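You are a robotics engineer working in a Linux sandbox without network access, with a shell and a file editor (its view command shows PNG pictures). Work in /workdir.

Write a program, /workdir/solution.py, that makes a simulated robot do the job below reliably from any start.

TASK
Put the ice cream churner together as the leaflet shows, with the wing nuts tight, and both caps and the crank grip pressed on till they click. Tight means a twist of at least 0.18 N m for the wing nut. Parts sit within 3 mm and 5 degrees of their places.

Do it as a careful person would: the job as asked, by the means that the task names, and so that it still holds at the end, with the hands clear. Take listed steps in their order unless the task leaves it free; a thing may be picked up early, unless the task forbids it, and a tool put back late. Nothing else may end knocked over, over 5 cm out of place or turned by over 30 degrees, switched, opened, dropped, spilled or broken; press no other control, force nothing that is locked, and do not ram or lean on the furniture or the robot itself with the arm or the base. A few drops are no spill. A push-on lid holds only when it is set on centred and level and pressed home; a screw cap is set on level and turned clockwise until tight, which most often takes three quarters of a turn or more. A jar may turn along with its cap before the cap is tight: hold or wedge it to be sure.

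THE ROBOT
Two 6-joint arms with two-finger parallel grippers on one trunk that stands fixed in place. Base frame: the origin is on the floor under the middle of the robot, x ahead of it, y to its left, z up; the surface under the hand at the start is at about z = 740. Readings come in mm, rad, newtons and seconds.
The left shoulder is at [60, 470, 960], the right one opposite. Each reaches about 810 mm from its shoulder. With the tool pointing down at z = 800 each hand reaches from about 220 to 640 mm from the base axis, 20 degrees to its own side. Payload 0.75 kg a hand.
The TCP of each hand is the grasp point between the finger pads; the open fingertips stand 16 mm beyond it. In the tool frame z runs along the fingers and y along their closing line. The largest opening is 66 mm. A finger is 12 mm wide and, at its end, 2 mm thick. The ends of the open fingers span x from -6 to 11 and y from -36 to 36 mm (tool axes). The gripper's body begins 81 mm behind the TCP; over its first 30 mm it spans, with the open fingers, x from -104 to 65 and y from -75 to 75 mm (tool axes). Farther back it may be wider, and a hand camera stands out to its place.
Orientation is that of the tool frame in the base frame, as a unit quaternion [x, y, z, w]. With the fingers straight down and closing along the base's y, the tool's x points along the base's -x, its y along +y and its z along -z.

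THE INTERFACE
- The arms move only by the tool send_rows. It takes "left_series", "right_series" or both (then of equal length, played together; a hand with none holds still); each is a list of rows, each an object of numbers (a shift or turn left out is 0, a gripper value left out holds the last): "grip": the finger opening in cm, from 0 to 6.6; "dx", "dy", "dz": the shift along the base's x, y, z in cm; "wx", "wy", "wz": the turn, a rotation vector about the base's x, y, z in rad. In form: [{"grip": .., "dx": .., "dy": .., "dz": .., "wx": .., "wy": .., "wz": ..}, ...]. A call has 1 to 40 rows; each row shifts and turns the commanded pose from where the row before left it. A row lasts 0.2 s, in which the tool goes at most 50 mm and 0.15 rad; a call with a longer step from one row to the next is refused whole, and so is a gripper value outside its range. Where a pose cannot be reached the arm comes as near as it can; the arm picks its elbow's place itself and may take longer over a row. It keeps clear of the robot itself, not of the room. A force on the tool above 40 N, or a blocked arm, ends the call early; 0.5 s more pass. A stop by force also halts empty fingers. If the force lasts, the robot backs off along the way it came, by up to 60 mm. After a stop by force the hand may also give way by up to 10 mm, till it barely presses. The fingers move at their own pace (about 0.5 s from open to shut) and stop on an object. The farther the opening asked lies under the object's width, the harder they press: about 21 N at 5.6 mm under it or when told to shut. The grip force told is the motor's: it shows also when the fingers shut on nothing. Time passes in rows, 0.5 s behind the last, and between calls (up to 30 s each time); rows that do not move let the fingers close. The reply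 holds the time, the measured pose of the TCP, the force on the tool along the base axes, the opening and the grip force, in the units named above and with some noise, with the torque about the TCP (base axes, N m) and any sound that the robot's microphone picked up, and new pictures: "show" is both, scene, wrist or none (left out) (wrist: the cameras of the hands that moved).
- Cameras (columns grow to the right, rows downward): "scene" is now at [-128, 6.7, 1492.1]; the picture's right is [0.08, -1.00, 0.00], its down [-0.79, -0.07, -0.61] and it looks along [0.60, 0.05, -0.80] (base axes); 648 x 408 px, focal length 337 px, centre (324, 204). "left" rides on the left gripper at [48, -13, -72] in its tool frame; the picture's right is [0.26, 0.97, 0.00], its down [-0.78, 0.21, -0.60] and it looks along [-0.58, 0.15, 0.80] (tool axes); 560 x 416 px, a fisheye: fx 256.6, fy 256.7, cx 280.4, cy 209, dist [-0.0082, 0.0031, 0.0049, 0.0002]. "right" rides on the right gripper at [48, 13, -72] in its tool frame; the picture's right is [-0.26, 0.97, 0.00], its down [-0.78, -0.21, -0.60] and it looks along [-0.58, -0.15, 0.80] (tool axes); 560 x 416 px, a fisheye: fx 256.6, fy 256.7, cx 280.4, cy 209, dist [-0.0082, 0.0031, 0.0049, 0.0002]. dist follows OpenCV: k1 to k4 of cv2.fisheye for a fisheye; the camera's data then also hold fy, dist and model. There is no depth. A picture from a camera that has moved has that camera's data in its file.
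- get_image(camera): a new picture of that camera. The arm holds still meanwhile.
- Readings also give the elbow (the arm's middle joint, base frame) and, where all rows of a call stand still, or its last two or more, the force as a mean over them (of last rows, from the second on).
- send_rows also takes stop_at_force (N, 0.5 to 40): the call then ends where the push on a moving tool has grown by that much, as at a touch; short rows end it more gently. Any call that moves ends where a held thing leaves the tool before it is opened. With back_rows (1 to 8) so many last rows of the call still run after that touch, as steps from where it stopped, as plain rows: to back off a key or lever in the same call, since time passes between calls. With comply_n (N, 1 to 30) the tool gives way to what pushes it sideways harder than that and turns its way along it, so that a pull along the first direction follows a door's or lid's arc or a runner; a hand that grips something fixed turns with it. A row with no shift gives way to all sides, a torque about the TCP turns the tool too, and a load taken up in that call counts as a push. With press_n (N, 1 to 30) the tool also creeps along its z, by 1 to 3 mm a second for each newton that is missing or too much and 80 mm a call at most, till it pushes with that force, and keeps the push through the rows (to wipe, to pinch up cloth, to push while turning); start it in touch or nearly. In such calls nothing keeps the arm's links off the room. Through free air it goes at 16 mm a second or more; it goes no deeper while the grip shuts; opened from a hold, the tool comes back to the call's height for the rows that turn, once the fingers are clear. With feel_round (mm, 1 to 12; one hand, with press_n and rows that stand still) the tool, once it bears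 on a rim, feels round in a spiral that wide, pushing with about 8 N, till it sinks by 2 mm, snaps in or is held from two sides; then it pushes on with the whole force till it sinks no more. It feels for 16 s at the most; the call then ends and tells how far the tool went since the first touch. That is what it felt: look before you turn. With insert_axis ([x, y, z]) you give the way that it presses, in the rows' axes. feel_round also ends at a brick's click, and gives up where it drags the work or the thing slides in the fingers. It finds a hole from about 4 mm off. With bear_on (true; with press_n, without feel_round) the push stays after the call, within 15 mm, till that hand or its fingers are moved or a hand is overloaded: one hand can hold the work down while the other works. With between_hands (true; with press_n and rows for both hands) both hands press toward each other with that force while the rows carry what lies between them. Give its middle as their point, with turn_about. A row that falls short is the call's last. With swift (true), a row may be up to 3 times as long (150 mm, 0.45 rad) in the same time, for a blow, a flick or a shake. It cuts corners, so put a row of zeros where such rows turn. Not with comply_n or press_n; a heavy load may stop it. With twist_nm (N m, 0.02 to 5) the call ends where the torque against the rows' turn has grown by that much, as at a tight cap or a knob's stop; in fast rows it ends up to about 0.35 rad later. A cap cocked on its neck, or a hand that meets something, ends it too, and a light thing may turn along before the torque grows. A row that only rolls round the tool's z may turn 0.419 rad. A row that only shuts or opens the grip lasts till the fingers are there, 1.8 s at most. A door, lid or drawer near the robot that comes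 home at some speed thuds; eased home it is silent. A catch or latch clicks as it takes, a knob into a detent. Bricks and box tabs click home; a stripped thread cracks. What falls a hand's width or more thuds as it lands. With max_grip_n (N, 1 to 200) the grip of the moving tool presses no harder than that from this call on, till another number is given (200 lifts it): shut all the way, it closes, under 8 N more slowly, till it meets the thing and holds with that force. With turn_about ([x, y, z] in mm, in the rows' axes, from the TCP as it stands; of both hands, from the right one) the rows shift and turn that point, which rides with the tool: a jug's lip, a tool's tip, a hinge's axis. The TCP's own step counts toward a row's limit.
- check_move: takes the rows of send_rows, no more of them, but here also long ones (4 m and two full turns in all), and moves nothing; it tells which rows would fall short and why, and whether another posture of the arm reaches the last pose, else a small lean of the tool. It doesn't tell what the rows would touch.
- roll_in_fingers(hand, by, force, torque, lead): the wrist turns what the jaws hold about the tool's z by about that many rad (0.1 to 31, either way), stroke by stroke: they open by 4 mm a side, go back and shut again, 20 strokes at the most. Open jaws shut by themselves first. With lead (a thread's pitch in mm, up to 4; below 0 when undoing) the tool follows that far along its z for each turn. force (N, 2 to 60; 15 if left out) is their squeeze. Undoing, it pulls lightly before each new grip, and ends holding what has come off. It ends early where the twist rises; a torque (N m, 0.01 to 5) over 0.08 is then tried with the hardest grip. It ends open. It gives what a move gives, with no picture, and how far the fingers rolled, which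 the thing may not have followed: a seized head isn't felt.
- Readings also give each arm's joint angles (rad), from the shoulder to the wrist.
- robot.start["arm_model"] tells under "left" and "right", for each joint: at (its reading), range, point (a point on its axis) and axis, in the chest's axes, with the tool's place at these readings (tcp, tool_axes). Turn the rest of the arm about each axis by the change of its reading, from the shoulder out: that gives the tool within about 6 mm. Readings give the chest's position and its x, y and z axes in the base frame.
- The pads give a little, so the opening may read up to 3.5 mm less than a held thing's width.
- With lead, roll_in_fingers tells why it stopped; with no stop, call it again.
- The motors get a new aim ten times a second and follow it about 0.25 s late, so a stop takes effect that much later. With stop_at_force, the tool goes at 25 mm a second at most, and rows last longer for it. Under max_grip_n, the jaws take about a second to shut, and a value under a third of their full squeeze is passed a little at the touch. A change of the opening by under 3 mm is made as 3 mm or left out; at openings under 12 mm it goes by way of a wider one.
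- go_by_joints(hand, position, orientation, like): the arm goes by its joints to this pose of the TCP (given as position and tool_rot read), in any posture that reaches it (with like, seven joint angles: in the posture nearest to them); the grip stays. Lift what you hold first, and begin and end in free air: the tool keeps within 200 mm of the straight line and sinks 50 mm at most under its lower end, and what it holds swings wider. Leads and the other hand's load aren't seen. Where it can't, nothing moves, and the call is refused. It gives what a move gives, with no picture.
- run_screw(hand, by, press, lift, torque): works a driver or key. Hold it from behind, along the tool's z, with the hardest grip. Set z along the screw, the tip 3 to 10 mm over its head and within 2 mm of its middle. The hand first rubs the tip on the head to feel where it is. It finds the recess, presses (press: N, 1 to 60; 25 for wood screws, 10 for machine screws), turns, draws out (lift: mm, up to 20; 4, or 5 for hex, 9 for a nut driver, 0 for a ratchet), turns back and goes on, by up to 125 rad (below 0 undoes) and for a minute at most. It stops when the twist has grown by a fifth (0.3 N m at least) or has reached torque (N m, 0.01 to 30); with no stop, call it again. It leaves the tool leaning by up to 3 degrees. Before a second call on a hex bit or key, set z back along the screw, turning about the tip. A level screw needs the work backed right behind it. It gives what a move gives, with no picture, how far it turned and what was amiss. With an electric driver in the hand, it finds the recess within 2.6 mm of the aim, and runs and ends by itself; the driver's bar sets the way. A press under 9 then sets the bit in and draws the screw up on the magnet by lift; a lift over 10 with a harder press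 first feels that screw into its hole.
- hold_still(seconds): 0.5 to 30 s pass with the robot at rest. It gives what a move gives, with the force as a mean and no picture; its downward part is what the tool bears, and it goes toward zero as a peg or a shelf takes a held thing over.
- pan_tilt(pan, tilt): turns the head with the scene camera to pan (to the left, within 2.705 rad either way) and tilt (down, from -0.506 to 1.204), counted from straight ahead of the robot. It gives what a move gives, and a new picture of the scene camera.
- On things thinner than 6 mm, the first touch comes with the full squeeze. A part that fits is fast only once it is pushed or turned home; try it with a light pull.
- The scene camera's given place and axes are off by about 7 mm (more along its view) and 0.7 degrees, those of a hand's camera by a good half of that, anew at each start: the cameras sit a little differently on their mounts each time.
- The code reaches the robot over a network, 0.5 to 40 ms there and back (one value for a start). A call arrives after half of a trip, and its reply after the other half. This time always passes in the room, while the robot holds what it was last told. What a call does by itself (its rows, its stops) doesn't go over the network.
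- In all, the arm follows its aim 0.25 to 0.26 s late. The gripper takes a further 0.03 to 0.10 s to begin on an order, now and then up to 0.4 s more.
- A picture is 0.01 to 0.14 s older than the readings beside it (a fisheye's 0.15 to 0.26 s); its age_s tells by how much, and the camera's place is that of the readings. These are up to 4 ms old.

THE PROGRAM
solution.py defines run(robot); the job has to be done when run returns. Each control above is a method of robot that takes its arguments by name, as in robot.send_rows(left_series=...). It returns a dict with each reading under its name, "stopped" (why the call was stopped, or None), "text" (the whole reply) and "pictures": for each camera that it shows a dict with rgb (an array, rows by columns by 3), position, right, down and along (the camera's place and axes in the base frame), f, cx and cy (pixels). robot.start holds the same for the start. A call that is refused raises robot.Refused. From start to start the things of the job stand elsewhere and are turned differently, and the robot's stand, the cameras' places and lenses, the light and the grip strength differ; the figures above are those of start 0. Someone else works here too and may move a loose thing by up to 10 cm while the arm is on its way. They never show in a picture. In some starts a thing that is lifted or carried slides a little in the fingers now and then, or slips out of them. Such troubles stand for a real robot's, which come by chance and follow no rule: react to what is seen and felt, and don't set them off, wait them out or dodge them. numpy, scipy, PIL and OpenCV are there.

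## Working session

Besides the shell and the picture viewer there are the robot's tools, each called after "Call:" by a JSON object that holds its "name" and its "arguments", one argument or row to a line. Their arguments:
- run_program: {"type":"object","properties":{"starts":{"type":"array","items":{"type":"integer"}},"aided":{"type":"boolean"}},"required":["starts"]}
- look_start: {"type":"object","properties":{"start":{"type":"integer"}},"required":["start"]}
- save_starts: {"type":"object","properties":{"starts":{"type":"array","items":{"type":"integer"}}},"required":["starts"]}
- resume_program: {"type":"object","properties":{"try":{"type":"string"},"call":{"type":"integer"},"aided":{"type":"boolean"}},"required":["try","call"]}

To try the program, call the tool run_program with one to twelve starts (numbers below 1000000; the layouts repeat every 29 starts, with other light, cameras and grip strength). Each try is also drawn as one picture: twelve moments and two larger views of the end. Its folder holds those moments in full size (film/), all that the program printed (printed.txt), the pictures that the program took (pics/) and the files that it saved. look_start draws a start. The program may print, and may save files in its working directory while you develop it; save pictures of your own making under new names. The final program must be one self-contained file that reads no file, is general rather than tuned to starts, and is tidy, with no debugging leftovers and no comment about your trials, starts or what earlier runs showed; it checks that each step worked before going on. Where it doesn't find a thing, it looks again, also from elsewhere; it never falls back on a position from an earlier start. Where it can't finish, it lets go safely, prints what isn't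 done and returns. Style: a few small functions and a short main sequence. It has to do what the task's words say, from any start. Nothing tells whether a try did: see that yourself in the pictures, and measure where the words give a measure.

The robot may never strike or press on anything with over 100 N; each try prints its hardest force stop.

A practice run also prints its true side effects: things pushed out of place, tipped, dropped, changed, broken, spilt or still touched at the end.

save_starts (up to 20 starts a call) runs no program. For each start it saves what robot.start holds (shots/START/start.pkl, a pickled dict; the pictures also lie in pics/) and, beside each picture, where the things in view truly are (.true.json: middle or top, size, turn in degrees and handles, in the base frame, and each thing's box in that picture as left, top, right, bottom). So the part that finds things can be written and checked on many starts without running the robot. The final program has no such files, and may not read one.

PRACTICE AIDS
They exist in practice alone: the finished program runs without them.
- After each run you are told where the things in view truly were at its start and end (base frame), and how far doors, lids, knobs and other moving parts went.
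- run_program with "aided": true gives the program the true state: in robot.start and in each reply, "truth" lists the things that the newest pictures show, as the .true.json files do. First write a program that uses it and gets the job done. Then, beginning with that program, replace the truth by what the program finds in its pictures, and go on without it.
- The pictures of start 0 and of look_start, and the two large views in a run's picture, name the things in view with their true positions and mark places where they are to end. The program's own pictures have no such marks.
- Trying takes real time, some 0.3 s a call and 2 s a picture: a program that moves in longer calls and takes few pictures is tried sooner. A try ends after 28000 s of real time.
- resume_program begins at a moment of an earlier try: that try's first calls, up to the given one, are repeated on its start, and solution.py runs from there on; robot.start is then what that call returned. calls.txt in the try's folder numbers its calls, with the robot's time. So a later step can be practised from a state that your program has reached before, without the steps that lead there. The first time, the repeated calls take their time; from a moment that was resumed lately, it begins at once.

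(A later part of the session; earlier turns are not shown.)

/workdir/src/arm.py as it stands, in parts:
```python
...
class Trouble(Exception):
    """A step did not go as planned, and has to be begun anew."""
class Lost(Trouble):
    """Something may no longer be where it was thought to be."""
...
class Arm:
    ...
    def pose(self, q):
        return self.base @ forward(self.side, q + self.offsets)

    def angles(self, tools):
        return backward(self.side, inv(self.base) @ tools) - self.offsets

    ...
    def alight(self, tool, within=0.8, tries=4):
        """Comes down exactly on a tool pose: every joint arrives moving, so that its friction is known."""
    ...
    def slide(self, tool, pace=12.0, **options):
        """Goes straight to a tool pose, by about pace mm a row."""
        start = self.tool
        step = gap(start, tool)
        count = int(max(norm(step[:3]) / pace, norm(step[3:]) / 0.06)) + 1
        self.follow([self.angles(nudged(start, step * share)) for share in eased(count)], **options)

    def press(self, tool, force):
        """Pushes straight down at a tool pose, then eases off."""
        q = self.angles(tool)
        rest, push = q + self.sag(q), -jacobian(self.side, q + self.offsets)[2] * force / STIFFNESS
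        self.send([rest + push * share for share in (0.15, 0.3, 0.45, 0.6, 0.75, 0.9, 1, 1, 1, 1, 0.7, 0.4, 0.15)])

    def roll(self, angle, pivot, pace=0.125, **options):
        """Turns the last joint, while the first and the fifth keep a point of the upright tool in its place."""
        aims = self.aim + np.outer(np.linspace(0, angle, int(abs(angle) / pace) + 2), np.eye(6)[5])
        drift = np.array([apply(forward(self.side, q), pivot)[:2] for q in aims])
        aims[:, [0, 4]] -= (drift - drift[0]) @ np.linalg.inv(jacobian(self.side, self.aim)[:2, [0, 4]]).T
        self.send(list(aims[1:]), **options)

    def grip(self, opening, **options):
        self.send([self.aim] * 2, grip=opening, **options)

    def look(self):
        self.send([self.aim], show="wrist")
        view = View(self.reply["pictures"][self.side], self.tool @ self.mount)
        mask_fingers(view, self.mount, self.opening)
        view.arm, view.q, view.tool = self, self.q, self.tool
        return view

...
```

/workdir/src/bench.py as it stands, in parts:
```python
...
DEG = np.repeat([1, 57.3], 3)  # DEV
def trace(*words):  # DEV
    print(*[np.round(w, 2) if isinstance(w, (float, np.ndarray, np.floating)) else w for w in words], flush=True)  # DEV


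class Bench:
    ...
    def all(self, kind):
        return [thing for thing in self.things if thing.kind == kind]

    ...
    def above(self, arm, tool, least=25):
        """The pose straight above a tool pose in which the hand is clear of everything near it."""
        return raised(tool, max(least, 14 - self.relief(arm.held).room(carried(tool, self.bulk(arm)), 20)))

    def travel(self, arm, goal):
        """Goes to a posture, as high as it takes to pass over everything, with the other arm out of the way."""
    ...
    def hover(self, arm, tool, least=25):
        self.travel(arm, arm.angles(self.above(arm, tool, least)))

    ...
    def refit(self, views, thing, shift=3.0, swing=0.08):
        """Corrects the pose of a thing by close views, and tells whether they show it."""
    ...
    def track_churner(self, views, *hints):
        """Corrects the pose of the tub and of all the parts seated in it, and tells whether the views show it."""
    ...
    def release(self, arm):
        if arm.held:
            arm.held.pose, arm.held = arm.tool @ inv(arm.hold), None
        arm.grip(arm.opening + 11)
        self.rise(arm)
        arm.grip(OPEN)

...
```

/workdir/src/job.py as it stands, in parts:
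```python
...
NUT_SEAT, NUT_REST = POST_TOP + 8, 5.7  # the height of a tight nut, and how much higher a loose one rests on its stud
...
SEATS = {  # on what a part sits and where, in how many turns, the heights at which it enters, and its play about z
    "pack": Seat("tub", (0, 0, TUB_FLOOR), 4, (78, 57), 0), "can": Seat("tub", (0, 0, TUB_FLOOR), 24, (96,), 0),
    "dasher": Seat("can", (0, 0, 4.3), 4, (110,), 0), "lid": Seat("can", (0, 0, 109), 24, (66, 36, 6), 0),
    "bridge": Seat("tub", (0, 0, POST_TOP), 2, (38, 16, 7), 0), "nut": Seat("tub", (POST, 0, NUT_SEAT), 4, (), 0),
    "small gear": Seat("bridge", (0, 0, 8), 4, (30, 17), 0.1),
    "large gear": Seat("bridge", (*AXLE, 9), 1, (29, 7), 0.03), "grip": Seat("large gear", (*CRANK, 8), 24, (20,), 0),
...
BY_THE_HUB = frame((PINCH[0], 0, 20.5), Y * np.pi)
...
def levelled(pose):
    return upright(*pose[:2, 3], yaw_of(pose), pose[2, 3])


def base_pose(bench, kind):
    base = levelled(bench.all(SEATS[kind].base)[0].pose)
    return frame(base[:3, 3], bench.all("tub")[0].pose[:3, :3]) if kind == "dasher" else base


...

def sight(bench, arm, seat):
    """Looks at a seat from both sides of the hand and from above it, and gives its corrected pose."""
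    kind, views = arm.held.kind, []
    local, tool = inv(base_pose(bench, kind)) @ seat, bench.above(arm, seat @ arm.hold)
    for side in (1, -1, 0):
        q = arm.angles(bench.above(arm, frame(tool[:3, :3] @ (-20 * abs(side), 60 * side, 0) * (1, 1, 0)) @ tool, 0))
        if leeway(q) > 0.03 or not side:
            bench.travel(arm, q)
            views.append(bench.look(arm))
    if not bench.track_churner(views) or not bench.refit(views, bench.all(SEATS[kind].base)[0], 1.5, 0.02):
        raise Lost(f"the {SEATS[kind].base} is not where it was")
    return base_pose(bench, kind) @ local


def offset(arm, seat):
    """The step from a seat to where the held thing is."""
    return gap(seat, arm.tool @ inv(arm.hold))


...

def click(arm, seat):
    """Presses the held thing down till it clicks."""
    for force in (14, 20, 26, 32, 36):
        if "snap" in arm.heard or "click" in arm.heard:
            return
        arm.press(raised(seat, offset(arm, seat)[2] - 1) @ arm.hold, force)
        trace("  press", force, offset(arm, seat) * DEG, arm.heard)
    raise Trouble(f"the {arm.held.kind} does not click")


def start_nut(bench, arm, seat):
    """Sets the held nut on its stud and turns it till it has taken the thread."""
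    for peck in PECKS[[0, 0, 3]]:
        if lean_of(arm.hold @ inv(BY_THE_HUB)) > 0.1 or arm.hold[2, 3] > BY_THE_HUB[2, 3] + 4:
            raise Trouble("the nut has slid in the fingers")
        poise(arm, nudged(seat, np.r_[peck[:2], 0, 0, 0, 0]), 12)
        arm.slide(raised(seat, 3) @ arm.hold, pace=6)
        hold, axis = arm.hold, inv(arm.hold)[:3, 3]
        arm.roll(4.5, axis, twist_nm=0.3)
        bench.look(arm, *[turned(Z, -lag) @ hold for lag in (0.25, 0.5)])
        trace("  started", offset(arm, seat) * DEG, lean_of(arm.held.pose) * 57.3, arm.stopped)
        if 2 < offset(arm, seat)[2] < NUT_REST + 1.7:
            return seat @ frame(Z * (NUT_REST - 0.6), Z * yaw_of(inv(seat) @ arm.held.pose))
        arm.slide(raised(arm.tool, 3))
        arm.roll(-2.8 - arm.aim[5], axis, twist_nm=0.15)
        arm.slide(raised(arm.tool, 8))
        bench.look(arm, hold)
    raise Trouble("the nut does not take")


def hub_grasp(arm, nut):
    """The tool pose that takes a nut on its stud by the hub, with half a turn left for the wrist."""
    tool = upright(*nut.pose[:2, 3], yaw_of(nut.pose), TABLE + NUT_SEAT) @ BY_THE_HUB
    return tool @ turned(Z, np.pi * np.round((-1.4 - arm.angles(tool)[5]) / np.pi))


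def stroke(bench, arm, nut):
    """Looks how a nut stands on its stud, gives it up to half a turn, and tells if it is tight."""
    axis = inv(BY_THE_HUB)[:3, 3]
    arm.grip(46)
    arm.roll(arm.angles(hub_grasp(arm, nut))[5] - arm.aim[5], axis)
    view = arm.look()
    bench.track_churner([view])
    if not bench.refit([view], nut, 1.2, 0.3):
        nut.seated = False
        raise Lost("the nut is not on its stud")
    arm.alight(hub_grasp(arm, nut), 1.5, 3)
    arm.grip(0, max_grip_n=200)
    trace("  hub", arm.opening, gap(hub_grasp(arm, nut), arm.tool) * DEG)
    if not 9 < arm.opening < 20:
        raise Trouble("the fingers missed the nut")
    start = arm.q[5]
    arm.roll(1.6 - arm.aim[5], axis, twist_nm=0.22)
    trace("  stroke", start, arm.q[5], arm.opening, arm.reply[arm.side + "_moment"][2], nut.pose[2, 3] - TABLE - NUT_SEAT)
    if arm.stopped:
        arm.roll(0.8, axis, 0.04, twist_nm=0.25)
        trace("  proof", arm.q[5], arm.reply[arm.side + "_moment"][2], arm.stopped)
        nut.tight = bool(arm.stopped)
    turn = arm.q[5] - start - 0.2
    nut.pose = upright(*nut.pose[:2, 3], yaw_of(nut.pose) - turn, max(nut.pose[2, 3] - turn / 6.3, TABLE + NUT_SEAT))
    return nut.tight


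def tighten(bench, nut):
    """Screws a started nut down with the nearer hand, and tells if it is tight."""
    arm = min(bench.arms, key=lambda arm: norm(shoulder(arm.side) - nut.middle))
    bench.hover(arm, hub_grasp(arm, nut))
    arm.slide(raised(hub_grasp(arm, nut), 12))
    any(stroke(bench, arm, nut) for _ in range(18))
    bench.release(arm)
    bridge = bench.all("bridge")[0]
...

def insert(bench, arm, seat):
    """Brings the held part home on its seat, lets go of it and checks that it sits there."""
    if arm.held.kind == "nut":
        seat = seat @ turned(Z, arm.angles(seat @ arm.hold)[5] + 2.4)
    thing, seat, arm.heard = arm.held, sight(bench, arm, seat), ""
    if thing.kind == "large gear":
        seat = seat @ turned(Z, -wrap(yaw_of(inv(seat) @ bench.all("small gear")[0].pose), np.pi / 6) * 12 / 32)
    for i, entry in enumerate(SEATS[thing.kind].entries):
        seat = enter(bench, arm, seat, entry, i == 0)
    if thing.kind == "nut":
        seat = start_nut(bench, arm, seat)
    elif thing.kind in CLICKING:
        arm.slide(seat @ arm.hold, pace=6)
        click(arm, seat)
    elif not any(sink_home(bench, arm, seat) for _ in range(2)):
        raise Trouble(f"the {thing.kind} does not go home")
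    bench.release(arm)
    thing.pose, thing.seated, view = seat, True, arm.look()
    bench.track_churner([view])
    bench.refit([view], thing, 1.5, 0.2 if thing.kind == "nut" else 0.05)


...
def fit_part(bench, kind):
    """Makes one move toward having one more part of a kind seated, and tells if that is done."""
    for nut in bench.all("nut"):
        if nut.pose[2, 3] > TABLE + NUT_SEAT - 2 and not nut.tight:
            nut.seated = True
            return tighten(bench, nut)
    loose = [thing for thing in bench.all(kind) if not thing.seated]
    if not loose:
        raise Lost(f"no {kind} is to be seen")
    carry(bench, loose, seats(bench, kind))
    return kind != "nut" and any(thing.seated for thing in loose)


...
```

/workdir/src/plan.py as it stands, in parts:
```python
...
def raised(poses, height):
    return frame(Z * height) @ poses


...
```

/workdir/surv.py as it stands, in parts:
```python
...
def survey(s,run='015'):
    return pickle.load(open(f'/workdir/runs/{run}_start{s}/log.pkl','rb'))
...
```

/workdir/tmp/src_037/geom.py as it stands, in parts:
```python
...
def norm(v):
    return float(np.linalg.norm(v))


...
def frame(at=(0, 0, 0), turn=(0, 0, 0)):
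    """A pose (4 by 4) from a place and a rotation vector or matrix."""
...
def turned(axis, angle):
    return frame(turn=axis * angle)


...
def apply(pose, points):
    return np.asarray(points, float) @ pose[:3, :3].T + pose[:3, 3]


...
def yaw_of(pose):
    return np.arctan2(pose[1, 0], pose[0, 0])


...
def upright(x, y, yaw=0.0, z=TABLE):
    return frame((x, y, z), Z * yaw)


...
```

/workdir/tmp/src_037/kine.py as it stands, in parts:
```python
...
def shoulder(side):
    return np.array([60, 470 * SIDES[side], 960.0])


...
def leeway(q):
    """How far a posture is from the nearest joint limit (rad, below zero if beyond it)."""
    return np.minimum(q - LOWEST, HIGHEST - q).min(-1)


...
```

View /workdir/tmp/a.png

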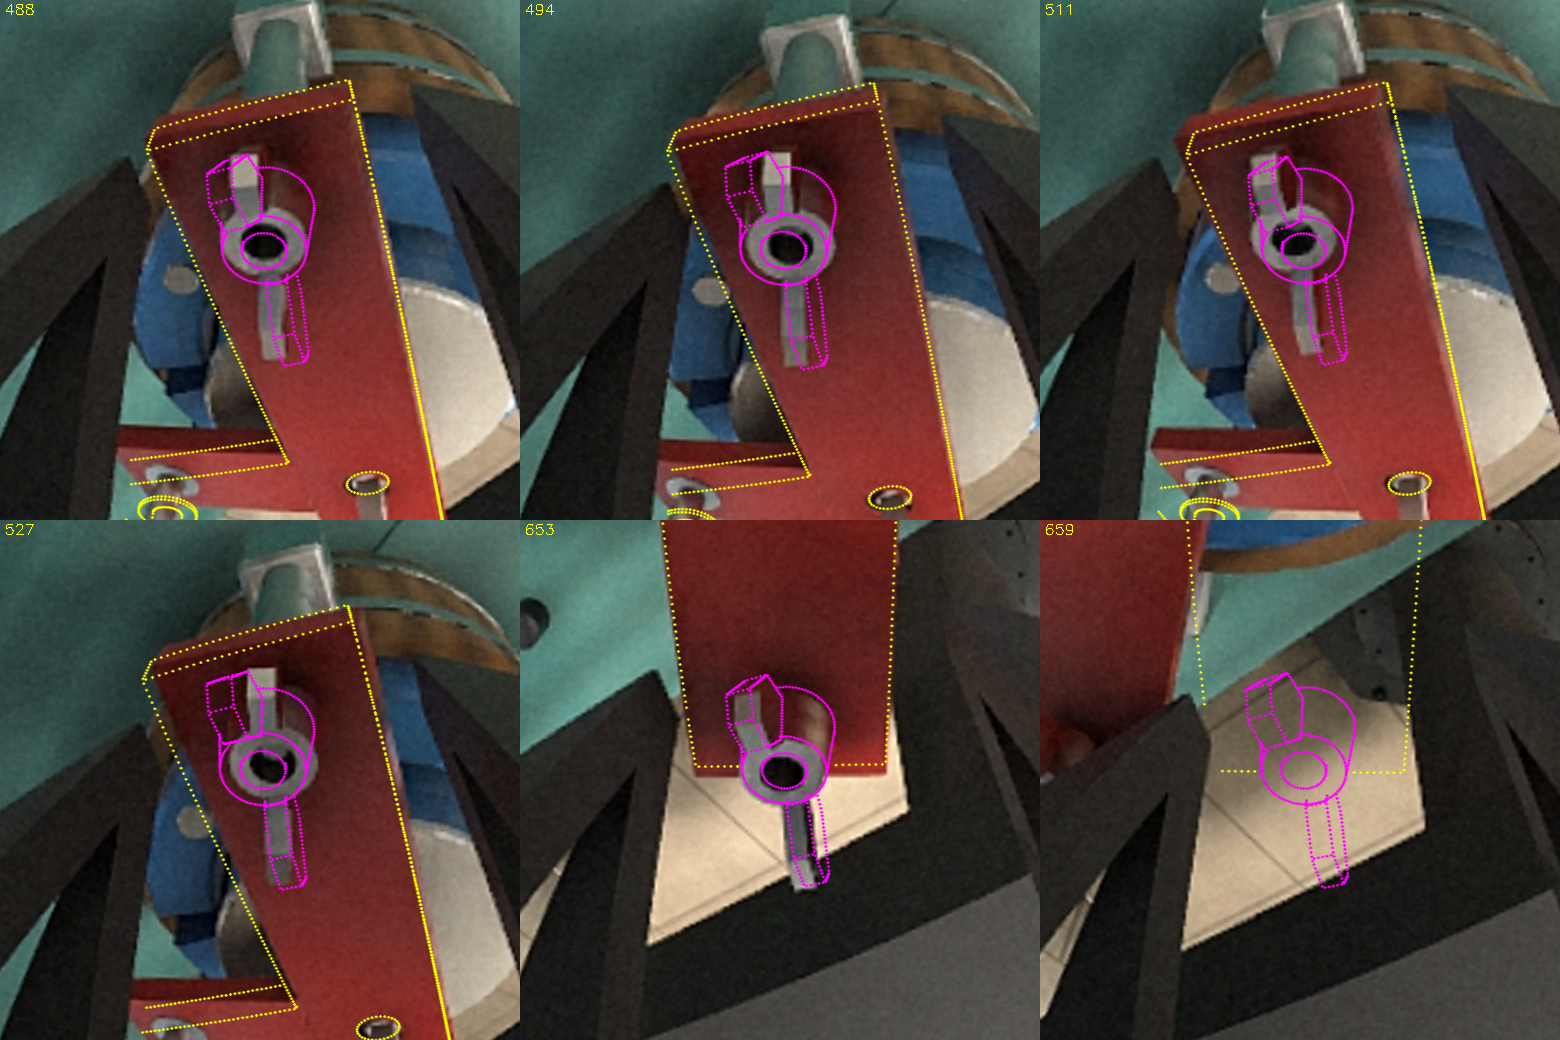

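```bash
cd /workdir; cp -r src tmp/src_038; python3 - <<'E'
import re
s=open('src/job.py').read()
a=s.index('def sight('); b=s.index('def offset(')
s=s[:a]+'''def survey(bench, arm, tool):
    """Looks at the churner from both sides of a tool pose and from above it, and gives the views."""
    tool, views = bench.above(arm, tool), []
    for side in (1, -1, 0):
        q = arm.angles(bench.above(arm, frame(tool[:3, :3] @ (-20 * abs(side), 60 * side, 0) * (1, 1, 0)) @ tool, 0))
        if leeway(q) > 0.03 or not side:
            bench.travel(arm, q)
            views.append(bench.look(arm))
    if not bench.track_churner(views):
        raise Lost("the churner is not where it was")
    return views


def sight(bench, arm, seat):
    """Looks at the seat for the held part, and gives its corrected pose."""
    kind = arm.held.kind
    local = inv(base_pose(bench, kind)) @ seat
    if not bench.refit(survey(bench, arm, seat @ arm.hold), bench.all(SEATS[kind].base)[0], 1.5, 0.02):
        raise Lost(f"the {SEATS[kind].base} is not where it was")
    return base_pose(bench, kind) @ local


'''+s[b:]
a=s.index('def click('); b=s.index('def start_nut(')
s=s[:a]+'''def click(arm, seat):
    """Presses the held thing down till it clicks."""
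    for force in (14, 20, 26, 32, 36, None):
        if "snap" in arm.heard or "click" in arm.heard:
            return
        if force is None:
            raise Trouble(f"the {arm.held.kind} does not click")
        with suppress(Lost):
            arm.press(raised(seat, offset(arm, seat)[2] - 1) @ arm.hold, force)
        trace("  press", force, offset(arm, seat) * DEG, arm.heard, arm.stopped)


'''+s[b:]
a=s.index('def hub_grasp('); b=s.index('def insert(')
s=s[:a]+'''def hub_grasp(arm, nut):
    """The tool pose that takes a nut on its stud by the hub, clear of the bridge, with half a turn left to go."""
    tool = upright(*nut.pose[:2, 3], yaw_of(nut.pose), max(nut.pose[2, 3], TABLE + NUT_SEAT + 2.5)) @ BY_THE_HUB
    return tool @ turned(Z, np.pi * np.round((-1.35 - arm.angles(tool)[5]) / np.pi))


def spot_nut(bench, views, nut, swing):
    """Corrects where a nut stands on its stud and how it is turned."""
    height = nut.pose[2, 3]
    if not bench.refit(views, nut, 1.2, swing):
        nut.seated = False
        raise Lost("the nut is not on its stud")
    nut.pose = upright(*nut.pose[:2, 3], yaw_of(nut.pose), height)


def stroke(bench, arm, nut):
    """Looks how a nut stands on its stud, gives it up to half a turn, and tells if it is tight."""
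    axis, expected = inv(BY_THE_HUB)[:3, 3], nut.middle
    arm.roll(arm.angles(hub_grasp(arm, nut))[5] - arm.aim[5], axis)
    view = arm.look()
    if not bench.track_churner([view]) or norm(nut.middle - expected) > 8:
        raise Trouble("the churner has shifted")
    spot_nut(bench, [view], nut, 0.25)
    arm.alight(hub_grasp(arm, nut), 1.5, 3)
    arm.grip(0, max_grip_n=200)
    trace("  hub", arm.opening, gap(hub_grasp(arm, nut), arm.tool) * DEG)
    if not 9 < arm.opening < 18:
        raise Trouble("the fingers missed the nut")
    start = arm.q[5]
    arm.roll(1.6 - arm.aim[5], axis, twist_nm=0.22)
    trace("  stroke", start, arm.q[5], arm.opening, arm.reply[arm.side + "_moment"][2], nut.pose[2, 3] - TABLE - NUT_SEAT)
    if arm.stopped:
        arm.roll(0.8, axis, 0.04, twist_nm=0.25)
        trace("  proof", arm.q[5], arm.reply[arm.side + "_moment"][2], arm.stopped)
        nut.tight = bool(arm.stopped)
    turn = arm.q[5] - start
    nut.pose = upright(*nut.pose[:2, 3], yaw_of(nut.pose) - turn, max(nut.pose[2, 3] - turn / 6.3, TABLE + NUT_SEAT))
    arm.grip(48)
    arm.slide(raised(arm.tool, 12))
    return nut.tight


def tighten(bench, nut):
    """Screws a started nut down with the nearer hand, and tells if it is tight."""
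    arm = min(bench.arms, key=lambda arm: norm(shoulder(arm.side) - nut.middle))
    views, tub, bridge = survey(bench, arm, hub_grasp(arm, nut)), bench.all("tub")[0], bench.all("bridge")[0]
    nut.pose[:2, 3] = apply(tub.pose, X * POST * np.sign(apply(inv(tub.pose), nut.middle)[0]))[:2]
    bench.refit(views, bridge, 1, 0.01)
    spot_nut(bench, views, nut, 0.7)
    arm.grip(48)
    bench.hover(arm, hub_grasp(arm, nut))
    arm.slide(raised(hub_grasp(arm, nut), 12))
    any(stroke(bench, arm, nut) for _ in range(18))
    bench.release(arm)
    bridge.pose = levelled(bridge.pose)
    bench.track_churner([arm.look()])
    return nut.tight


'''+s[b:]
s=s.replace('''        if nut.pose[2, 3] > TABLE + NUT_SEAT - 2 and not nut.tight:''','''        if nut.pose[2, 3] > TABLE + NUT_SEAT - 4 and not nut.tight:''')
open('src/job.py','w').write(s)
E
grep -h -A1 -B1 "churner" runs/037_start*/printed.txt | grep "see" | awk '{print $3,$4,$5}' | cut -c1-30 | sort | tr '\n' ';' | cut -c1-2500
```

```text
bridge 0.35 [;bridge 0.35 [-0.34;bridge 0.38 [;bridge 0.39 [-0.73;bridge 0.41 [;bridge 0.41 [;bridge 0.42 [;bridge 0.42 [;bridge 0.43 [-0.42;bridge 0.43 [-0.59;bridge 0.45 [-0.09;bridge 0.46 [;bridge 0.49 [;bridge 0.53 [;can 0.39 [-0.03;can 0.44 [;can 0.47 [;can 0.48 [;can 0.49 [;can 0.49 [-0.61;can 0.51 [;can 0.54 [;can 0.54 [;can 0.54 [;can 0.54 [-0.22;can 0.54 [-0.82;dasher 0.49 [-0.29;dasher 0.55 [;dasher 0.61 [;dasher 0.62 [;lid 0.6 [-0.27;lid 0.61 [-1.58;lid 0.63 [-0.43;lid 0.66 [-0.05;nut 0.19 [;nut 0.42 [;nut 0.63 [-0.08;pack 0.48 [;pack 0.56 [;pack 0.64 [;pack 0.65 [;pack 0.66 [1.06;pack 0.7 [;pack 0.7 [;pack 0.7 [-0.1;pack 0.71 [;pack 0.71 [-0.3;pack 0.72 [;pack 0.72 [-0.34;pack 0.72 [-0.46;pack 0.75 [;pack 0.76 [;pack 0.77 [;tub 0.36 [-0.54;tub 0.38 [-0.48;tub 0.38 [-0.62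;tub 0.43 [-0.;tub 0.47 [;tub 0.48 [;tub 0.49 [;tub 0.49 [;tub 0.49 [-0.18;tub 0.5 [-0.25;tub 0.51 [-0.06;tub 0.51 [-0.15;tub 0.52 [-0.;tub 0.52 [-0.1;tub 0.53 [-0.01;tub 0.53 [-0.05;tub 0.53 [-0.08;tub 0.54 [;tub 0.54 [;tub 0.54 [-0.08;tub 0.54 [-0.23;tub 0.56 [;tub 0.57 [-0.07;tub 0.59 [;tub 0.59 [-0.02;tub 0.61 [-0.19;
```

Call:
{"name": "resume_program", "arguments": {
  "try": "037_start2",
  "call": 432
}}

```text
start 2: the program ran to its end; ended at 2858 s after 677 calls; force stops 1, the hardest at 40 N; side effects: ch tub is still touched; ch pack1 is still touched; ch pinion is still touched; picture: runs/039_start2/film.png
truly, at the start (base frame, mm): churn tub middle [547.0, 116.0, 823.0], turned 19.0 degrees; cold pack middle [562.0, 582.0, 789.0], turned 172.0 degrees; cold pack middle [611.0, 423.0, 789.0], turned -52.0 degrees; cold pack middle [542.0, 318.0, 789.0], turned 104.0 degrees; cold pack middle [698.0, 319.0, 789.0], turned -98.0 degrees; churn can middle [455.0, 523.0, 797.0], turned 147.0 degrees; churn dasher middle [340.0, 195.0, 826.0], turned 167.0 degrees; churn lid middle [366.0, 335.0, 753.0], turned -100.0 degrees; churn bridge middle [592.0, -180.0, 773.0], turned 84.0 degrees; small gear middle [322.0, -21.0, 750.0], turned 109.0 degrees; large gear middle [472.0, -283.0, 754.0], turned -176.0 degrees; wing nut middle [365.0, -402.0, 746.0], turned 56.0 degrees; wing nut middle [355.0, -155.0, 746.0], turned -162.0 degrees; white shaft cap middle [299.0, -337.0, 748.0], turned -116.0 degrees; black axle cap middle [340.0, 92.0, 748.0], turned -74.0 degrees; wooden crank grip middle [441.0, -150.0, 749.0], turned 93.0 degrees
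truly, at the end (base frame, mm): churn tub middle [241.0, 6.0, 820.0], turned -65.0 degrees; cold pack middle [262.0, 58.0, 808.0], turned 80.0 degrees; cold pack middle [211.0, 18.0, 776.0], turned 167.0 degrees; cold pack middle [292.0, -9.0, 827.0], turned -21.0 degrees; cold pack middle [237.0, -43.0, 792.0], turned -107.0 degrees; churn can middle [248.0, 6.0, 808.0], turned 147.0 degrees; churn dasher middle [230.0, 6.0, 836.0], turned -148.0 degrees; churn lid middle [214.0, 6.0, 862.0], turned 108.0 degrees; churn bridge middle [215.0, 19.0, 904.0], turned 115.0 degrees; small gear middle [317.0, -85.0, 822.0], turned 140.0 degrees; large gear middle [472.0, -283.0, 754.0], turned -176.0 degrees; wing nut middle [160.0, 85.0, 868.0], turned 165.0 degrees; wing nut middle [233.0, -73.0, 914.0], turned 128.0 degrees; white shaft cap middle [299.0, -337.0, 748.0], turned -116.0 degrees; black axle cap middle [340.0, 92.0, 748.0], turned -74.0 degrees; wooden crank grip middle [569.0, -392.0, 763.0], turned -105.0 degrees
.51 -404.16  750.  ]
  see 862 small gear 0.79 [ 0.16  1.03  0.23 -0.01 -0.01 -0.26]
  shut 17.7 19 [ 0.41 -1.02  0.09] 24.6
  hold 870 0.75 [ 0.5  -1.34  0.27 -0.01 -0.29  0.41] 17.7
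  hold 872 0.71 [ 0.06 -0.2  -0.64  0.59 -0.03  0.05] 17.7
Trying again: stopped in row 8 (right hand): the arm was blocked (hand on something outside); the commanded pose is now the measured one. @ 873
  churner 0.25 [-7.32 -1.08  0.03  0.    0.01 -4.97] 3
stock [('large gear', 0.63), ('small gear', 0.6), ('grip', 0.46), ('white cap', 0.52), ('rest', 0.64)]
carry 919 small gear right 0.28 [ 473.49 -404.01  750.  ]
  see 922 small gear 0.79 [ 1.42  0.15  0.3  -0.01 -0.02 -0.16]
  shut 17.7 19 [-0.03 -0.86 -0.23] 25.0
  hold 929 0.76 [ 0.36 -1.11 -0.18 -0.1  -0.21  0.29] 17.7
  hold 931 0.7 [-0.   -0.14 -0.45  0.46  0.02  0.01] 17.7
Trying again: stopped in row 9 (right hand): the arm was blocked (hand on something outside); the commanded pose is now the measured one. @ 932
  churner 0.19 [ 10.78 -20.26   0.02  -0.01  -0.     5.89] 3
stock [('large gear', 0.68), ('small gear', 0.65), ('grip', 0.65), ('white cap', 0.54), ('rest', 0.63)]
carry 978 small gear right 0.28 [ 475.14 -406.02  750.  ]
  see 981 small gear 0.79 [-0.07  0.94  0.04 -0.01  0.    0.08]
  shut 17.7 19 [-0.97 -0.35  0.34] 24.8
  hold 988 0.74 [-0.06 -0.02 -0.14  0.15 -0.37  0.06] 17.7
  hold 991 0.0 [0. 0. 0. 0. 0. 0.] 17.7
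Trying again: the small gear is not seen in the fingers. @ 991
  churner 0.2 [36.59  5.06  0.06 -0.   -0.01  6.39] 3
stock [('large gear', 0.65), ('small gear', 0.51), ('grip', 0.65), ('white cap', 0.52), ('rest', 0.64)]
carry 1037 small gear right 0.28 [ 476.04 -406.61  755.71]
  see 1040 small gear 0.59 [-0.5   1.38 -1.26  0.    0.03  0.33]
  shut 17.7 19 [ 0.08  0.79 -0.56] 25.2
  hold 1048 0.77 [ 0.36  1.08 -4.25 -0.26 -0.25 -0.34] 17.7
  hold 1050 0.0 [0. 0. 0. 0. 0. 0.] 17.7
Trying again: the small gear is not seen in the fingers. @ 1050
  churner 0.25 [ 3.22 14.56  0.15 -0.   -0.    4.94] 3
stock [('large gear', 0.64), ('small gear', 0.58), ('grip', 0.46), ('white cap', 0.54), ('rest', 0.66)]
  found black cap 0.44 [347.2  95.4 748.8] 1.57
carry 1095 small gear right 0.28 [ 474.09 -407.45  750.  ]
  see 1098 small gear 0.77 [ 1.46 -0.27  0.13 -0.01 -0.   -0.47]
  shut 17.7 19 [ 0.62 -0.14 -0.18] 25.2
  hold 1106 0.77 [-0.   -0.44 -0.06 -0.02 -0.13  0.17] 17.7
  hold 1109 0.0 [0. 0. 0. 0. 0. 0.] 17.7
Trying again: the small gear is not seen in the fingers. @ 1109
GAVE UP (dev limit)
```

```bash
cd /workdir; cat runs/039_start2/printed.txt | cut -c1-190 | head -230
```

```text
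carry 432 nut right 0.71 [ 363.82 -246.13  750.93]
  see 435 nut 0.72 [ 0.62  0.77 -0.07 -0.01 -0.58  0.46]
  shut 12.7 14 [ 0.66 -0.04  0.78] 24.8
  hold 446 0.72 [ 0.3  -0.84 -0.93 -0.41  0.22 -0.4 ] 12.4
  hold 449 0.7 [-0.03 -0.14 -0.06 -0.59  0.24 -0.03] 12.4
  hold 451 0.67 [ 0.26  0.12  0.33  0.7  -0.43  0.13] 12.4
  hold 453 0.74 [ 0.09 -0.05  0.1  -0.1  -0.13  0.05] 12.4
  churner 0.45 [-0.79 -0.05  0.28  0.03  0.03 -0.02] 2
  see 453 tub 0.53 [-0.53  0.47  0.78  0.07  0.21  0.25]
  over 12 [ 0.03 -0.47 12.54  0.03 -0.03 -0.14]
  hold 459 0.72 [ 0.03  0.88 -0.65  0.74 -0.88 -9.01] 12.2
  started [ 1.96 -1.35  4.25  0.3  -0.27 93.  ] 0.36 None
  churner 0.52 [ 1.54 -1.65  0.02  0.   -0.    0.32] 1
  see 463 nut 0.66 [ 0.68 -0.32  0.28 -0.01  0.   -0.79]
  churner 0.46 [ 0.22  2.12 -0.35  0.03  0.03 -0.61] 2
  see 470 bridge 0.43 [ 0.06  0.84 -1.97  2.17 -1.76  0.35]
  see 470 nut 0.64 [ 0.59 -0.15 -1.17 -0.02  0.05  0.99]
  churner 0.52 [ 0.03  0.17  0.15  0.    0.01 -0.57] 1
  see 475 nut 0.71 [ 0.13 -0.27 -0.18 -0.02 -0.01  0.52]
  hub 12.0 [ 0.11 -0.85 -0.82 -0.19  0.24  0.03]
  stroke -0.88 1.6 11.7 0.12 5.71
  churner 0.49 [ 0.36 -2.14  0.1   0.03  0.01 -0.75] 1
  see 482 nut 0.71 [ 0.06 -0.16  0.02  0.01 -0.01  6.36]
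  hub 12.7 [ 0.18 -0.14 -1.    0.02  0.04  0.22]
  stroke -1.64 1.6 12.7 0.09 5.31
  churner 0.49 [-0.47  0.14  0.19  0.03  0.01  0.01] 2
  see 489 nut 0.73 [ 0.15 -0.14 -0.08 -0.   -0.01  0.35]
  hub 12.0 [ 0.53 -0.12  0.41 -0.    0.14 -0.22]
  stroke -1.55 1.59 11.7 0.14 4.8
  churner 0.48 [ 1.82 -1.27  0.13  0.02 -0.01  0.7 ] 2
  see 496 nut 0.73 [-0.01 -0.   -0.05  0.01 -0.01  2.83]
  hub 13.1 [-0.27 -1.06 -2.27  0.04 -0.    0.21]
  stroke -1.61 1.6 12.9 0.11 4.3
  churner 0.47 [-0.48 -0.69  0.1   0.02  0.   -0.18] 2
  see 504 nut 0.71 [ 0.03 -0.06 -0.08  0.   -0.01  0.26]
  hub 12.4 [-0.38 -0.9  -1.61 -0.1   0.46 -0.16]
  stroke -1.55 1.59 12.2 0.15 3.79
  churner 0.47 [ 1.89 -2.09  0.16  0.   -0.01 -0.35] 2
  see 511 nut 0.72 [0.02 0.04 0.17 0.01 0.   4.08]
  hub 12.2 [ 0.92 -0.5   1.44 -0.01 -0.08  0.19]
  stroke -1.61 1.6 12.2 0.11 3.29
  churner 0.5 [-0.05 -0.18  0.2   0.02 -0.    0.14] 1
  see 518 nut 0.73 [-0.01 -0.03  0.07  0.01 -0.01 -0.02]
  hub 12.4 [-0.59  0.51 -0.32 -0.05 -0.04  0.22]
  stroke -1.56 1.59 12.4 0.11 2.78
  churner 0.49 [ 0.83 -0.37  0.08  0.01 -0.01  0.05] 2
  see 525 nut 0.71 [-0.19  0.07 -0.05  0.01 -0.01  9.91]
  hub 12.4 [ 0.58 -0.5   0.14  0.   -0.01 -0.08]
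  stroke -1.71 1.6 12.4 0.1 2.28
  churner 0.48 [-0.05 -0.08  0.1   0.02 -0.01  0.01] 1
  see 532 nut 0.72 [-0.06 -0.07 -0.05 -0.01 -0.01  0.02]
  hub 12.4 [-0.41  0.67 -1.15 -0.09  0.11  0.08]
  stroke -1.56 1.59 12.4 0.1 1.76
  churner 0.42 [ 0.79 -0.46  0.11  0.02  0.01  0.39] 2
  see 539 nut 0.42 [-0.03 -0.26  0.15  0.02  0.01  1.99]
  hub 12.2 [ 0.74 -0.28 -0.88 -0.    0.11 -0.03]
  stroke -1.59 1.59 12.2 0.11 1.26
  churner 0.49 [ 0.16 -0.07 -0.01  0.01 -0.    0.16] 1
  see 546 nut 0.47 [ 0.04 -0.18  0.19  0.02  0.01  9.04]
  hub 12.4 [-0.2   0.85 -2.57  0.02  0.02  0.13]
  stroke -1.72 1.57 12.7 0.07 0.75
  proof 1.68 0.13 stopped in row 5 (right hand): the torque grew by the amount asked; the commanded pose is now the measured one
  churner 0.51 [ 1.06 -2.41  0.11  0.    0.   -0.41] 1
saved s8 call 557
carry 557 nut right 8.63 [ 371.46 -399.79  746.17]
  see 561 nut 0.77 [ 1.06 -0.2   0.19  0.9   0.87 -1.66]
  shut 33.1 34 [ 0.32 -0.81  0.5 ] 7.2
  hold 569 0.78 [ 0.27  0.86 -0.05 -3.01  2.17 -1.05] 32.9
  hold 571 0.78 [-0.26 -0.85 -0.34  0.24  0.85 -1.09] 32.9
  see 578 nut 0.75 [-0.85  0.18  0.47 -0.39  0.11 -4.02]
carry 578 nut right 0.35 [ 379.44 -393.28  750.47]
  see 581 nut 0.66 [-0.05  0.59  0.33  0.16  0.46 -0.09]
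  shut 12.7 14 [-0.07  0.11  0.55] 24.9
  hold 588 0.67 [ 0.14 -0.39 -0.69 -0.67 -0.02 -0.03] 12.7
  hold 591 0.73 [ 0.16 -0.11  0.16 -0.68 -0.12  0.01] 12.7
  hold 593 0.73 [ 0.02 -0.1   0.05 -0.16 -0.04  0.19] 12.7
  hold 595 0.74 [ 0.47 -0.01  0.54  0.08 -0.54 -0.44] 12.7
  churner 0.45 [-1.66  0.72  0.23  0.03 -0.03  2.19] 2
  see 595 tub 0.62 [ 0.73  0.17  1.11 -0.01 -0.05 -1.12]
  over 12 [ 0.29 -0.08 11.62  0.08 -0.13  0.08]
  hold 600 0.76 [-0.74  0.41 -0.66 -0.68  1.8   9.53] 12.4
  started [  0.67  -0.23   5.11   1.04   0.67 111.38] 1.06 None
  churner 0.51 [ 0.49 -1.23 -0.06 -0.01 -0.01 -0.29] 1
  see 604 nut 0.7 [-0.2  -0.1   0.44 -0.03  0.01  0.43]
  churner 0.4 [ 0.45  2.16  0.33  0.01 -0.03 -1.07] 2
  see 609 bridge 0.58 [-0.94 -0.67  4.38 -1.58  1.23  0.06]
  see 609 nut 0.69 [-2.12 -2.3  -0.46 -0.03  0.05  1.27]
  churner 0.52 [-0.91  0.08  0.3   0.   -0.01 -0.14] 1
  see 614 nut 0.71 [ 0.65 -0.35 -0.05  0.   -0.01 -0.04]
  hub 12.7 [-2.11  0.41 -0.26 -0.21  0.02  0.13]
  stroke -1.22 1.59 12.7 0.13 5.61
  churner 0.55 [-0.7  -0.49  0.09  0.    0.01  0.62] 1
  see 623 nut 0.74 [ 0.19 -0.02  0.09  0.01 -0.    0.04]
  hub 13.1 [-0.66 -0.26 -2.07 -0.08  0.15  0.09]
  stroke -1.56 1.59 13.1 0.11 5.16
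  churner 0.58 [-0.33 -0.21  0.34 -0.    0.    0.33] 1
  see 631 nut 0.75 [-0.07  0.2   0.06  0.01 -0.    0.07]
  hub 12.7 [-1.53  0.16 -0.2   0.05  0.08  0.04]
  stroke -1.57 1.59 12.7 0.11 4.66
  churner 0.49 [-0.48  0.25  0.1   0.    0.01 -0.1 ] 1
  see 638 nut 0.7 [ 0.26 -0.02  0.01  0.02 -0.02  8.57]
  hub 13.1 [-0.12 -0.43 -1.24 -0.07  0.29  0.33]
  stroke -1.7 1.59 12.9 0.09 4.14
  churner 0.59 [0.07 0.07 0.28 0.01 0.   0.3 ] 1
  see 645 nut 0.71 [-0.02 -0.03  0.27  0.    0.01 -0.  ]
  hub 12.2 [-0.09 -0.96 -0.4  -0.07  0.4   0.14]
  stroke -1.56 1.59 12.2 0.12 3.59
  churner 0.55 [-1.14  1.09  0.19 -0.    0.01 -1.1 ] 1
  see 652 nut 0.74 [-0.01 -0.08  0.18  0.02 -0.01  8.46]
  hub 12.4 [ 0.42 -0.26  1.2   0.18 -0.05  0.03]
  stroke -1.66 1.6 12.4 0.1 3.04
  churner 0.61 [ 0.1   0.09  0.42  0.    0.01 -0.06] 1
  see 661 nut 0.73 [0.01 0.09 0.29 0.01 0.   0.6 ]
  hub 12.4 [ 0.18  0.23 -0.57 -0.14 -0.06  0.09]
  stroke -1.56 1.59 12.4 0.12 2.43
  churner 0.5 [-0.7   1.08  0.49  0.02  0.   -1.14] 1
  see 668 nut 0.39 [-0.17  0.11  0.05  0.01 -0.    3.59]
  hub 13.1 [-1.52 -1.09 -3.06 -0.18  0.42  0.24]
  stroke -1.59 1.59 13.1 0.09 1.73
  churner 0.52 [-0.78  0.13  0.54  0.02 -0.    0.26] 1
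  see 676 nut 0.45 [-0.06 -0.04  0.27  0.01  0.01  2.19]
  hub 12.2 [ 0.07  0.23 -0.01  0.17  0.16  0.1 ]
  stroke -1.6 1.59 12.2 0.11 0.83
  churner 0.44 [ 0.33  0.53 -0.05 -0.    0.   -0.91] 2
  see 683 nut 0.7 [-0.49  0.96  0.79  0.03  0.02 23.41]
  hub 12.7 [-0.33  0.04 -1.37 -0.24  0.14  0.02]
  stroke -1.93 1.59 12.7 0.1 -0.46
  churner 0.58 [-1.63  0.25  0.3   0.    0.   -0.78] 1
  see 691 nut 0.69 [ 0.48 -0.51  0.6   0.01  0.01  1.26]
  hub 12.2 [-0.55 -1.11  0.19  0.22  0.15  0.17]
  stroke -1.58 1.4 12.0 -0.06 -1.56
  proof 1.5 0.14 stopped in row 4 (right hand): the torque grew by the amount asked; the commanded pose is now the measured one
  churner 0.51 [ 2.73 -1.7  -0.06  0.    0.    0.22] 1
saved s9 call 701
carry 701 small gear right 0.28 [ 473.48 -399.8   750.27]
  see 705 small gear 0.79 [ 1.29  0.08  0.27 -0.01 -0.01 -0.27]
  shut 17.9 19 [ 0.56 -0.14 -1.38] 25.0
  hold 714 0.77 [ 0.04 -0.67 -0.49 -0.18 -0.06 -0.33] 17.9
  hold 716 0.69 [ 0.02 -0.04 -0.01  0.07 -0.06  0.09] 17.9
  hold 718 0.71 [ 0.01 -0.19 -0.4  -0.12 -0.25  0.16] 17.9
  hold 720 0.71 [-0.01 -0.03 -0.01 -0.03  0.06 -0.07] 17.9
  churner 0.33 [-1.81  0.9   0.03 -0.01  0.    1.57] 2
  see 720 bridge 0.42 [ -0.29  -0.69   7.98 -11.52  10.27  -1.88]
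  over 34 [ 0.55 -0.15 32.6  -0.05 -0.22 -0.13]
  sink 24 [ 0.5   0.79 24.13 -0.05 -0.03  0.21] [-1.8, -1.9, -0.8]
  sink 11 [ 0.62  0.71 12.8   0.19 -0.24  0.02] [1.0, 0.1, -0.5]
  sink -0.5 [ 0.62  1.03  3.84  0.38 -0.47  0.06] [1.8, 1.9, 2.3]
  push [ 0.46  0.81  3.9   0.22 -0.38  0.02]
  hold 726 0.71 [ 0.02  0.3   0.31  0.61 -0.04 -0.3 ] 17.9
  home [ 0.5   1.12  4.31  0.81 -0.41 -0.28]
  sink -0.5 [ 0.61  0.93  4.41  0.59 -0.43 -0.06] [-0.7, -1.9, -0.5]
  push [ 0.62  0.71  4.82  0.19 -0.31 -0.02]
  hold 729 0.69 [ 0.07 -0.03 -0.13  0.05 -0.23  0.25] 17.9
  home [ 0.69  0.68  4.69  0.24 -0.55  0.23]
Trying again: the small gear does not go home. @ 729
carry 737 small gear right 0.28 [ 473.03 -400.27  750.  ]
  see 740 small gear 0.76 [-0.01  0.04  0.21 -0.01 -0.01 -0.92]
  shut 17.9 19 [-0.83  0.5  -0.29] 25.3
  hold 747 0.75 [-0.24  0.57  0.08 -0.18 -0.16 -0.06] 17.9
  hold 749 0.7 [ 0.    0.11  0.17  0.28  0.16 -0.08] 17.9
  hold 751 0.73 [ 0.14  0.51 -0.59  1.34 -0.9  -3.43] 17.7
  hold 753 0.68 [-0.12 -1.12  0.09 -2.72  0.55 -2.6 ] 17.7
  churner 0.4 [-1.74  3.12  0.15 -0.    0.01 -0.69] 2
  see 753 bridge 0.33 [ 2.11 -0.1  -6.24  8.48 -8.21  0.61]
Trying again: the bridge is not where it was. @ 753
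  churner 0.39 [-2.46 11.99  0.18  0.   -0.01  3.01] 3
stock [('large gear', 0.65), ('small gear', 0.64), ('grip', 0.65), ('white cap', 0.52), ('black cap', 0.52), ('rest', 0.65)]
carry 798 small gear right 0.26 [ 473.84 -401.23  750.  ]
  see 801 small gear 0.78 [-0.02  0.97  0.16 -0.01 -0.   -0.44]
  shut 17.9 19 [ 0.56  0.02 -0.53] 25.2
  hold 808 0.76 [ 0.22 -0.24 -0.28  0.19 -0.31  0.19] 17.9
  hold 810 0.6 [  0.21  -5.39   0.66 -15.59  -1.29  -3.18] 17.9
  hold 812 0.67 [-0.35  3.22  1.42 19.43  2.22 -1.45] 17.7
  hold 814 0.65 [-0.1  -0.09 -0.16  0.19  0.29  0.08] 17.7
  churner 0.39 [-22.68  11.1    0.01   0.    -0.    -1.31] 2
  see 814 bridge 0.0 [-3.11 -2.93 -1.22  1.83 -1.68  0.24]
Trying again: the bridge is not where it was. @ 814
  churner 0.31 [-52.43  56.85   0.2   -0.    -0.01   6.54] 3
stock [('large gear', 0.67), ('small gear', 0.62), ('grip', 0.67), ('white cap', 0.55), ('black cap', 0.36), ('rest', 0.6)]
carry 859 small gear right 0.28 [ 475.51 -404.16  750.  ]
  see 862 small gear 0.79 [ 0.16  1.03  0.23 -0.01 -0.01 -0.26]
  shut 17.7 19 [ 0.41 -1.02  0.09] 24.6
  hold 870 0.75 [ 0.5  -1.34  0.27 -0.01 -0.29  0.41] 17.7
  hold 872 0.71 [ 0.06 -0.2  -0.64  0.59 -0.03  0.05] 17.7
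Trying again: stopped in row 8 (right hand): the arm was blocked (hand on something outside); the commanded pose is now the measured one. @ 873
  churner 0.25 [-7.32 -1.08  0.03  0.    0.01 -4.97] 3
stock [('large gear', 0.63), ('small gear', 0.6), ('grip', 0.46), ('white cap', 0.52), ('rest', 0.64)]
carry 919 small gear right 0.28 [ 473.49 -404.01  750.  ]
  see 922 small gear 0.79 [ 1.42  0.15  0.3  -0.01 -0.02 -0.16]
  shut 17.7 19 [-0.03 -0.86 -0.23] 25.0
  hold 929 0.76 [ 0.36 -1.11 -0.18 -0.1  -0.21  0.29] 17.7
  hold 931 0.7 [-0.   -0.14 -0.45  0.46  0.02  0.01] 17.7
Trying again: stopped in row 9 (right hand): the arm was blocked (hand on something outside); the commanded pose is now the measured one. @ 932
  churner 0.19 [ 10.78 -20.26   0.02  -0.01  -0.     5.89] 3
stock [('large gear', 0.68), ('small gear', 0.65), ('grip', 0.65), ('white cap', 0.54), ('rest', 0.63)]
carry 978 small gear right 0.28 [ 475.14 -406.02  750.  ]
  see 981 small gear 0.79 [-0.07  0.94  0.04 -0.01  0.    0.08]
  shut 17.7 19 [-0.97 -0.35  0.34] 24.8
  hold 988 0.74 [-0.06 -0.02 -0.14  0.15 -0.37  0.06] 17.7
  hold 991 0.0 [0. 0. 0. 0. 0. 0.] 17.7
Trying again: the small gear is not seen in the fingers. @ 991
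  churner 0.2 [36.59  5.06  0.06 -0.   -0.01  6.39] 3
stock [('large gear', 0.65), ('small gear', 0.51), ('grip', 0.65), ('white cap', 0.52), ('rest', 0.64)]
carry 1037 small gear right 0.28 [ 476.04 -406.61  755.71]
  see 1040 small gear 0.59 [-0.5   1.38 -1.26  0.    0.03  0.33]
  shut 17.7 19 [ 0.08  0.79 -0.56] 25.2
  hold 1048 0.77 [ 0.36  1.08 -4.25 -0.26 -0.25 -0.34] 17.7
  hold 1050 0.0 [0. 0. 0. 0. 0. 0.] 17.7
Trying again: the small gear is not seen in the fingers. @ 1050
  churner 0.25 [ 3.22 14.56  0.15 -0.   -0.    4.94] 3
stock [('large gear', 0.64), ('small gear', 0.58), ('grip', 0.46), ('white cap', 0.54), ('rest', 0.66)]
  found black cap 0.44 [347.2  95.4 748.8] 1.57
carry 1095 small gear right 0.28 [ 474.09 -407.45  750.  ]
  see 1098 small gear 0.77 [ 1.46 -0.27  0.13 -0.01 -0.   -0.47]
  shut 17.7 19 [ 0.62 -0.14 -0.18] 25.2
  hold 1106 0.77 [-0.   -0.44 -0.06 -0.02 -0.13  0.17] 17.7
  hold 1109 0.0 [0. 0. 0. 0. 0. 0.] 17.7
Trying again: the small gear is not seen in the fingers. @ 1109
GAVE UP (dev limit)
```

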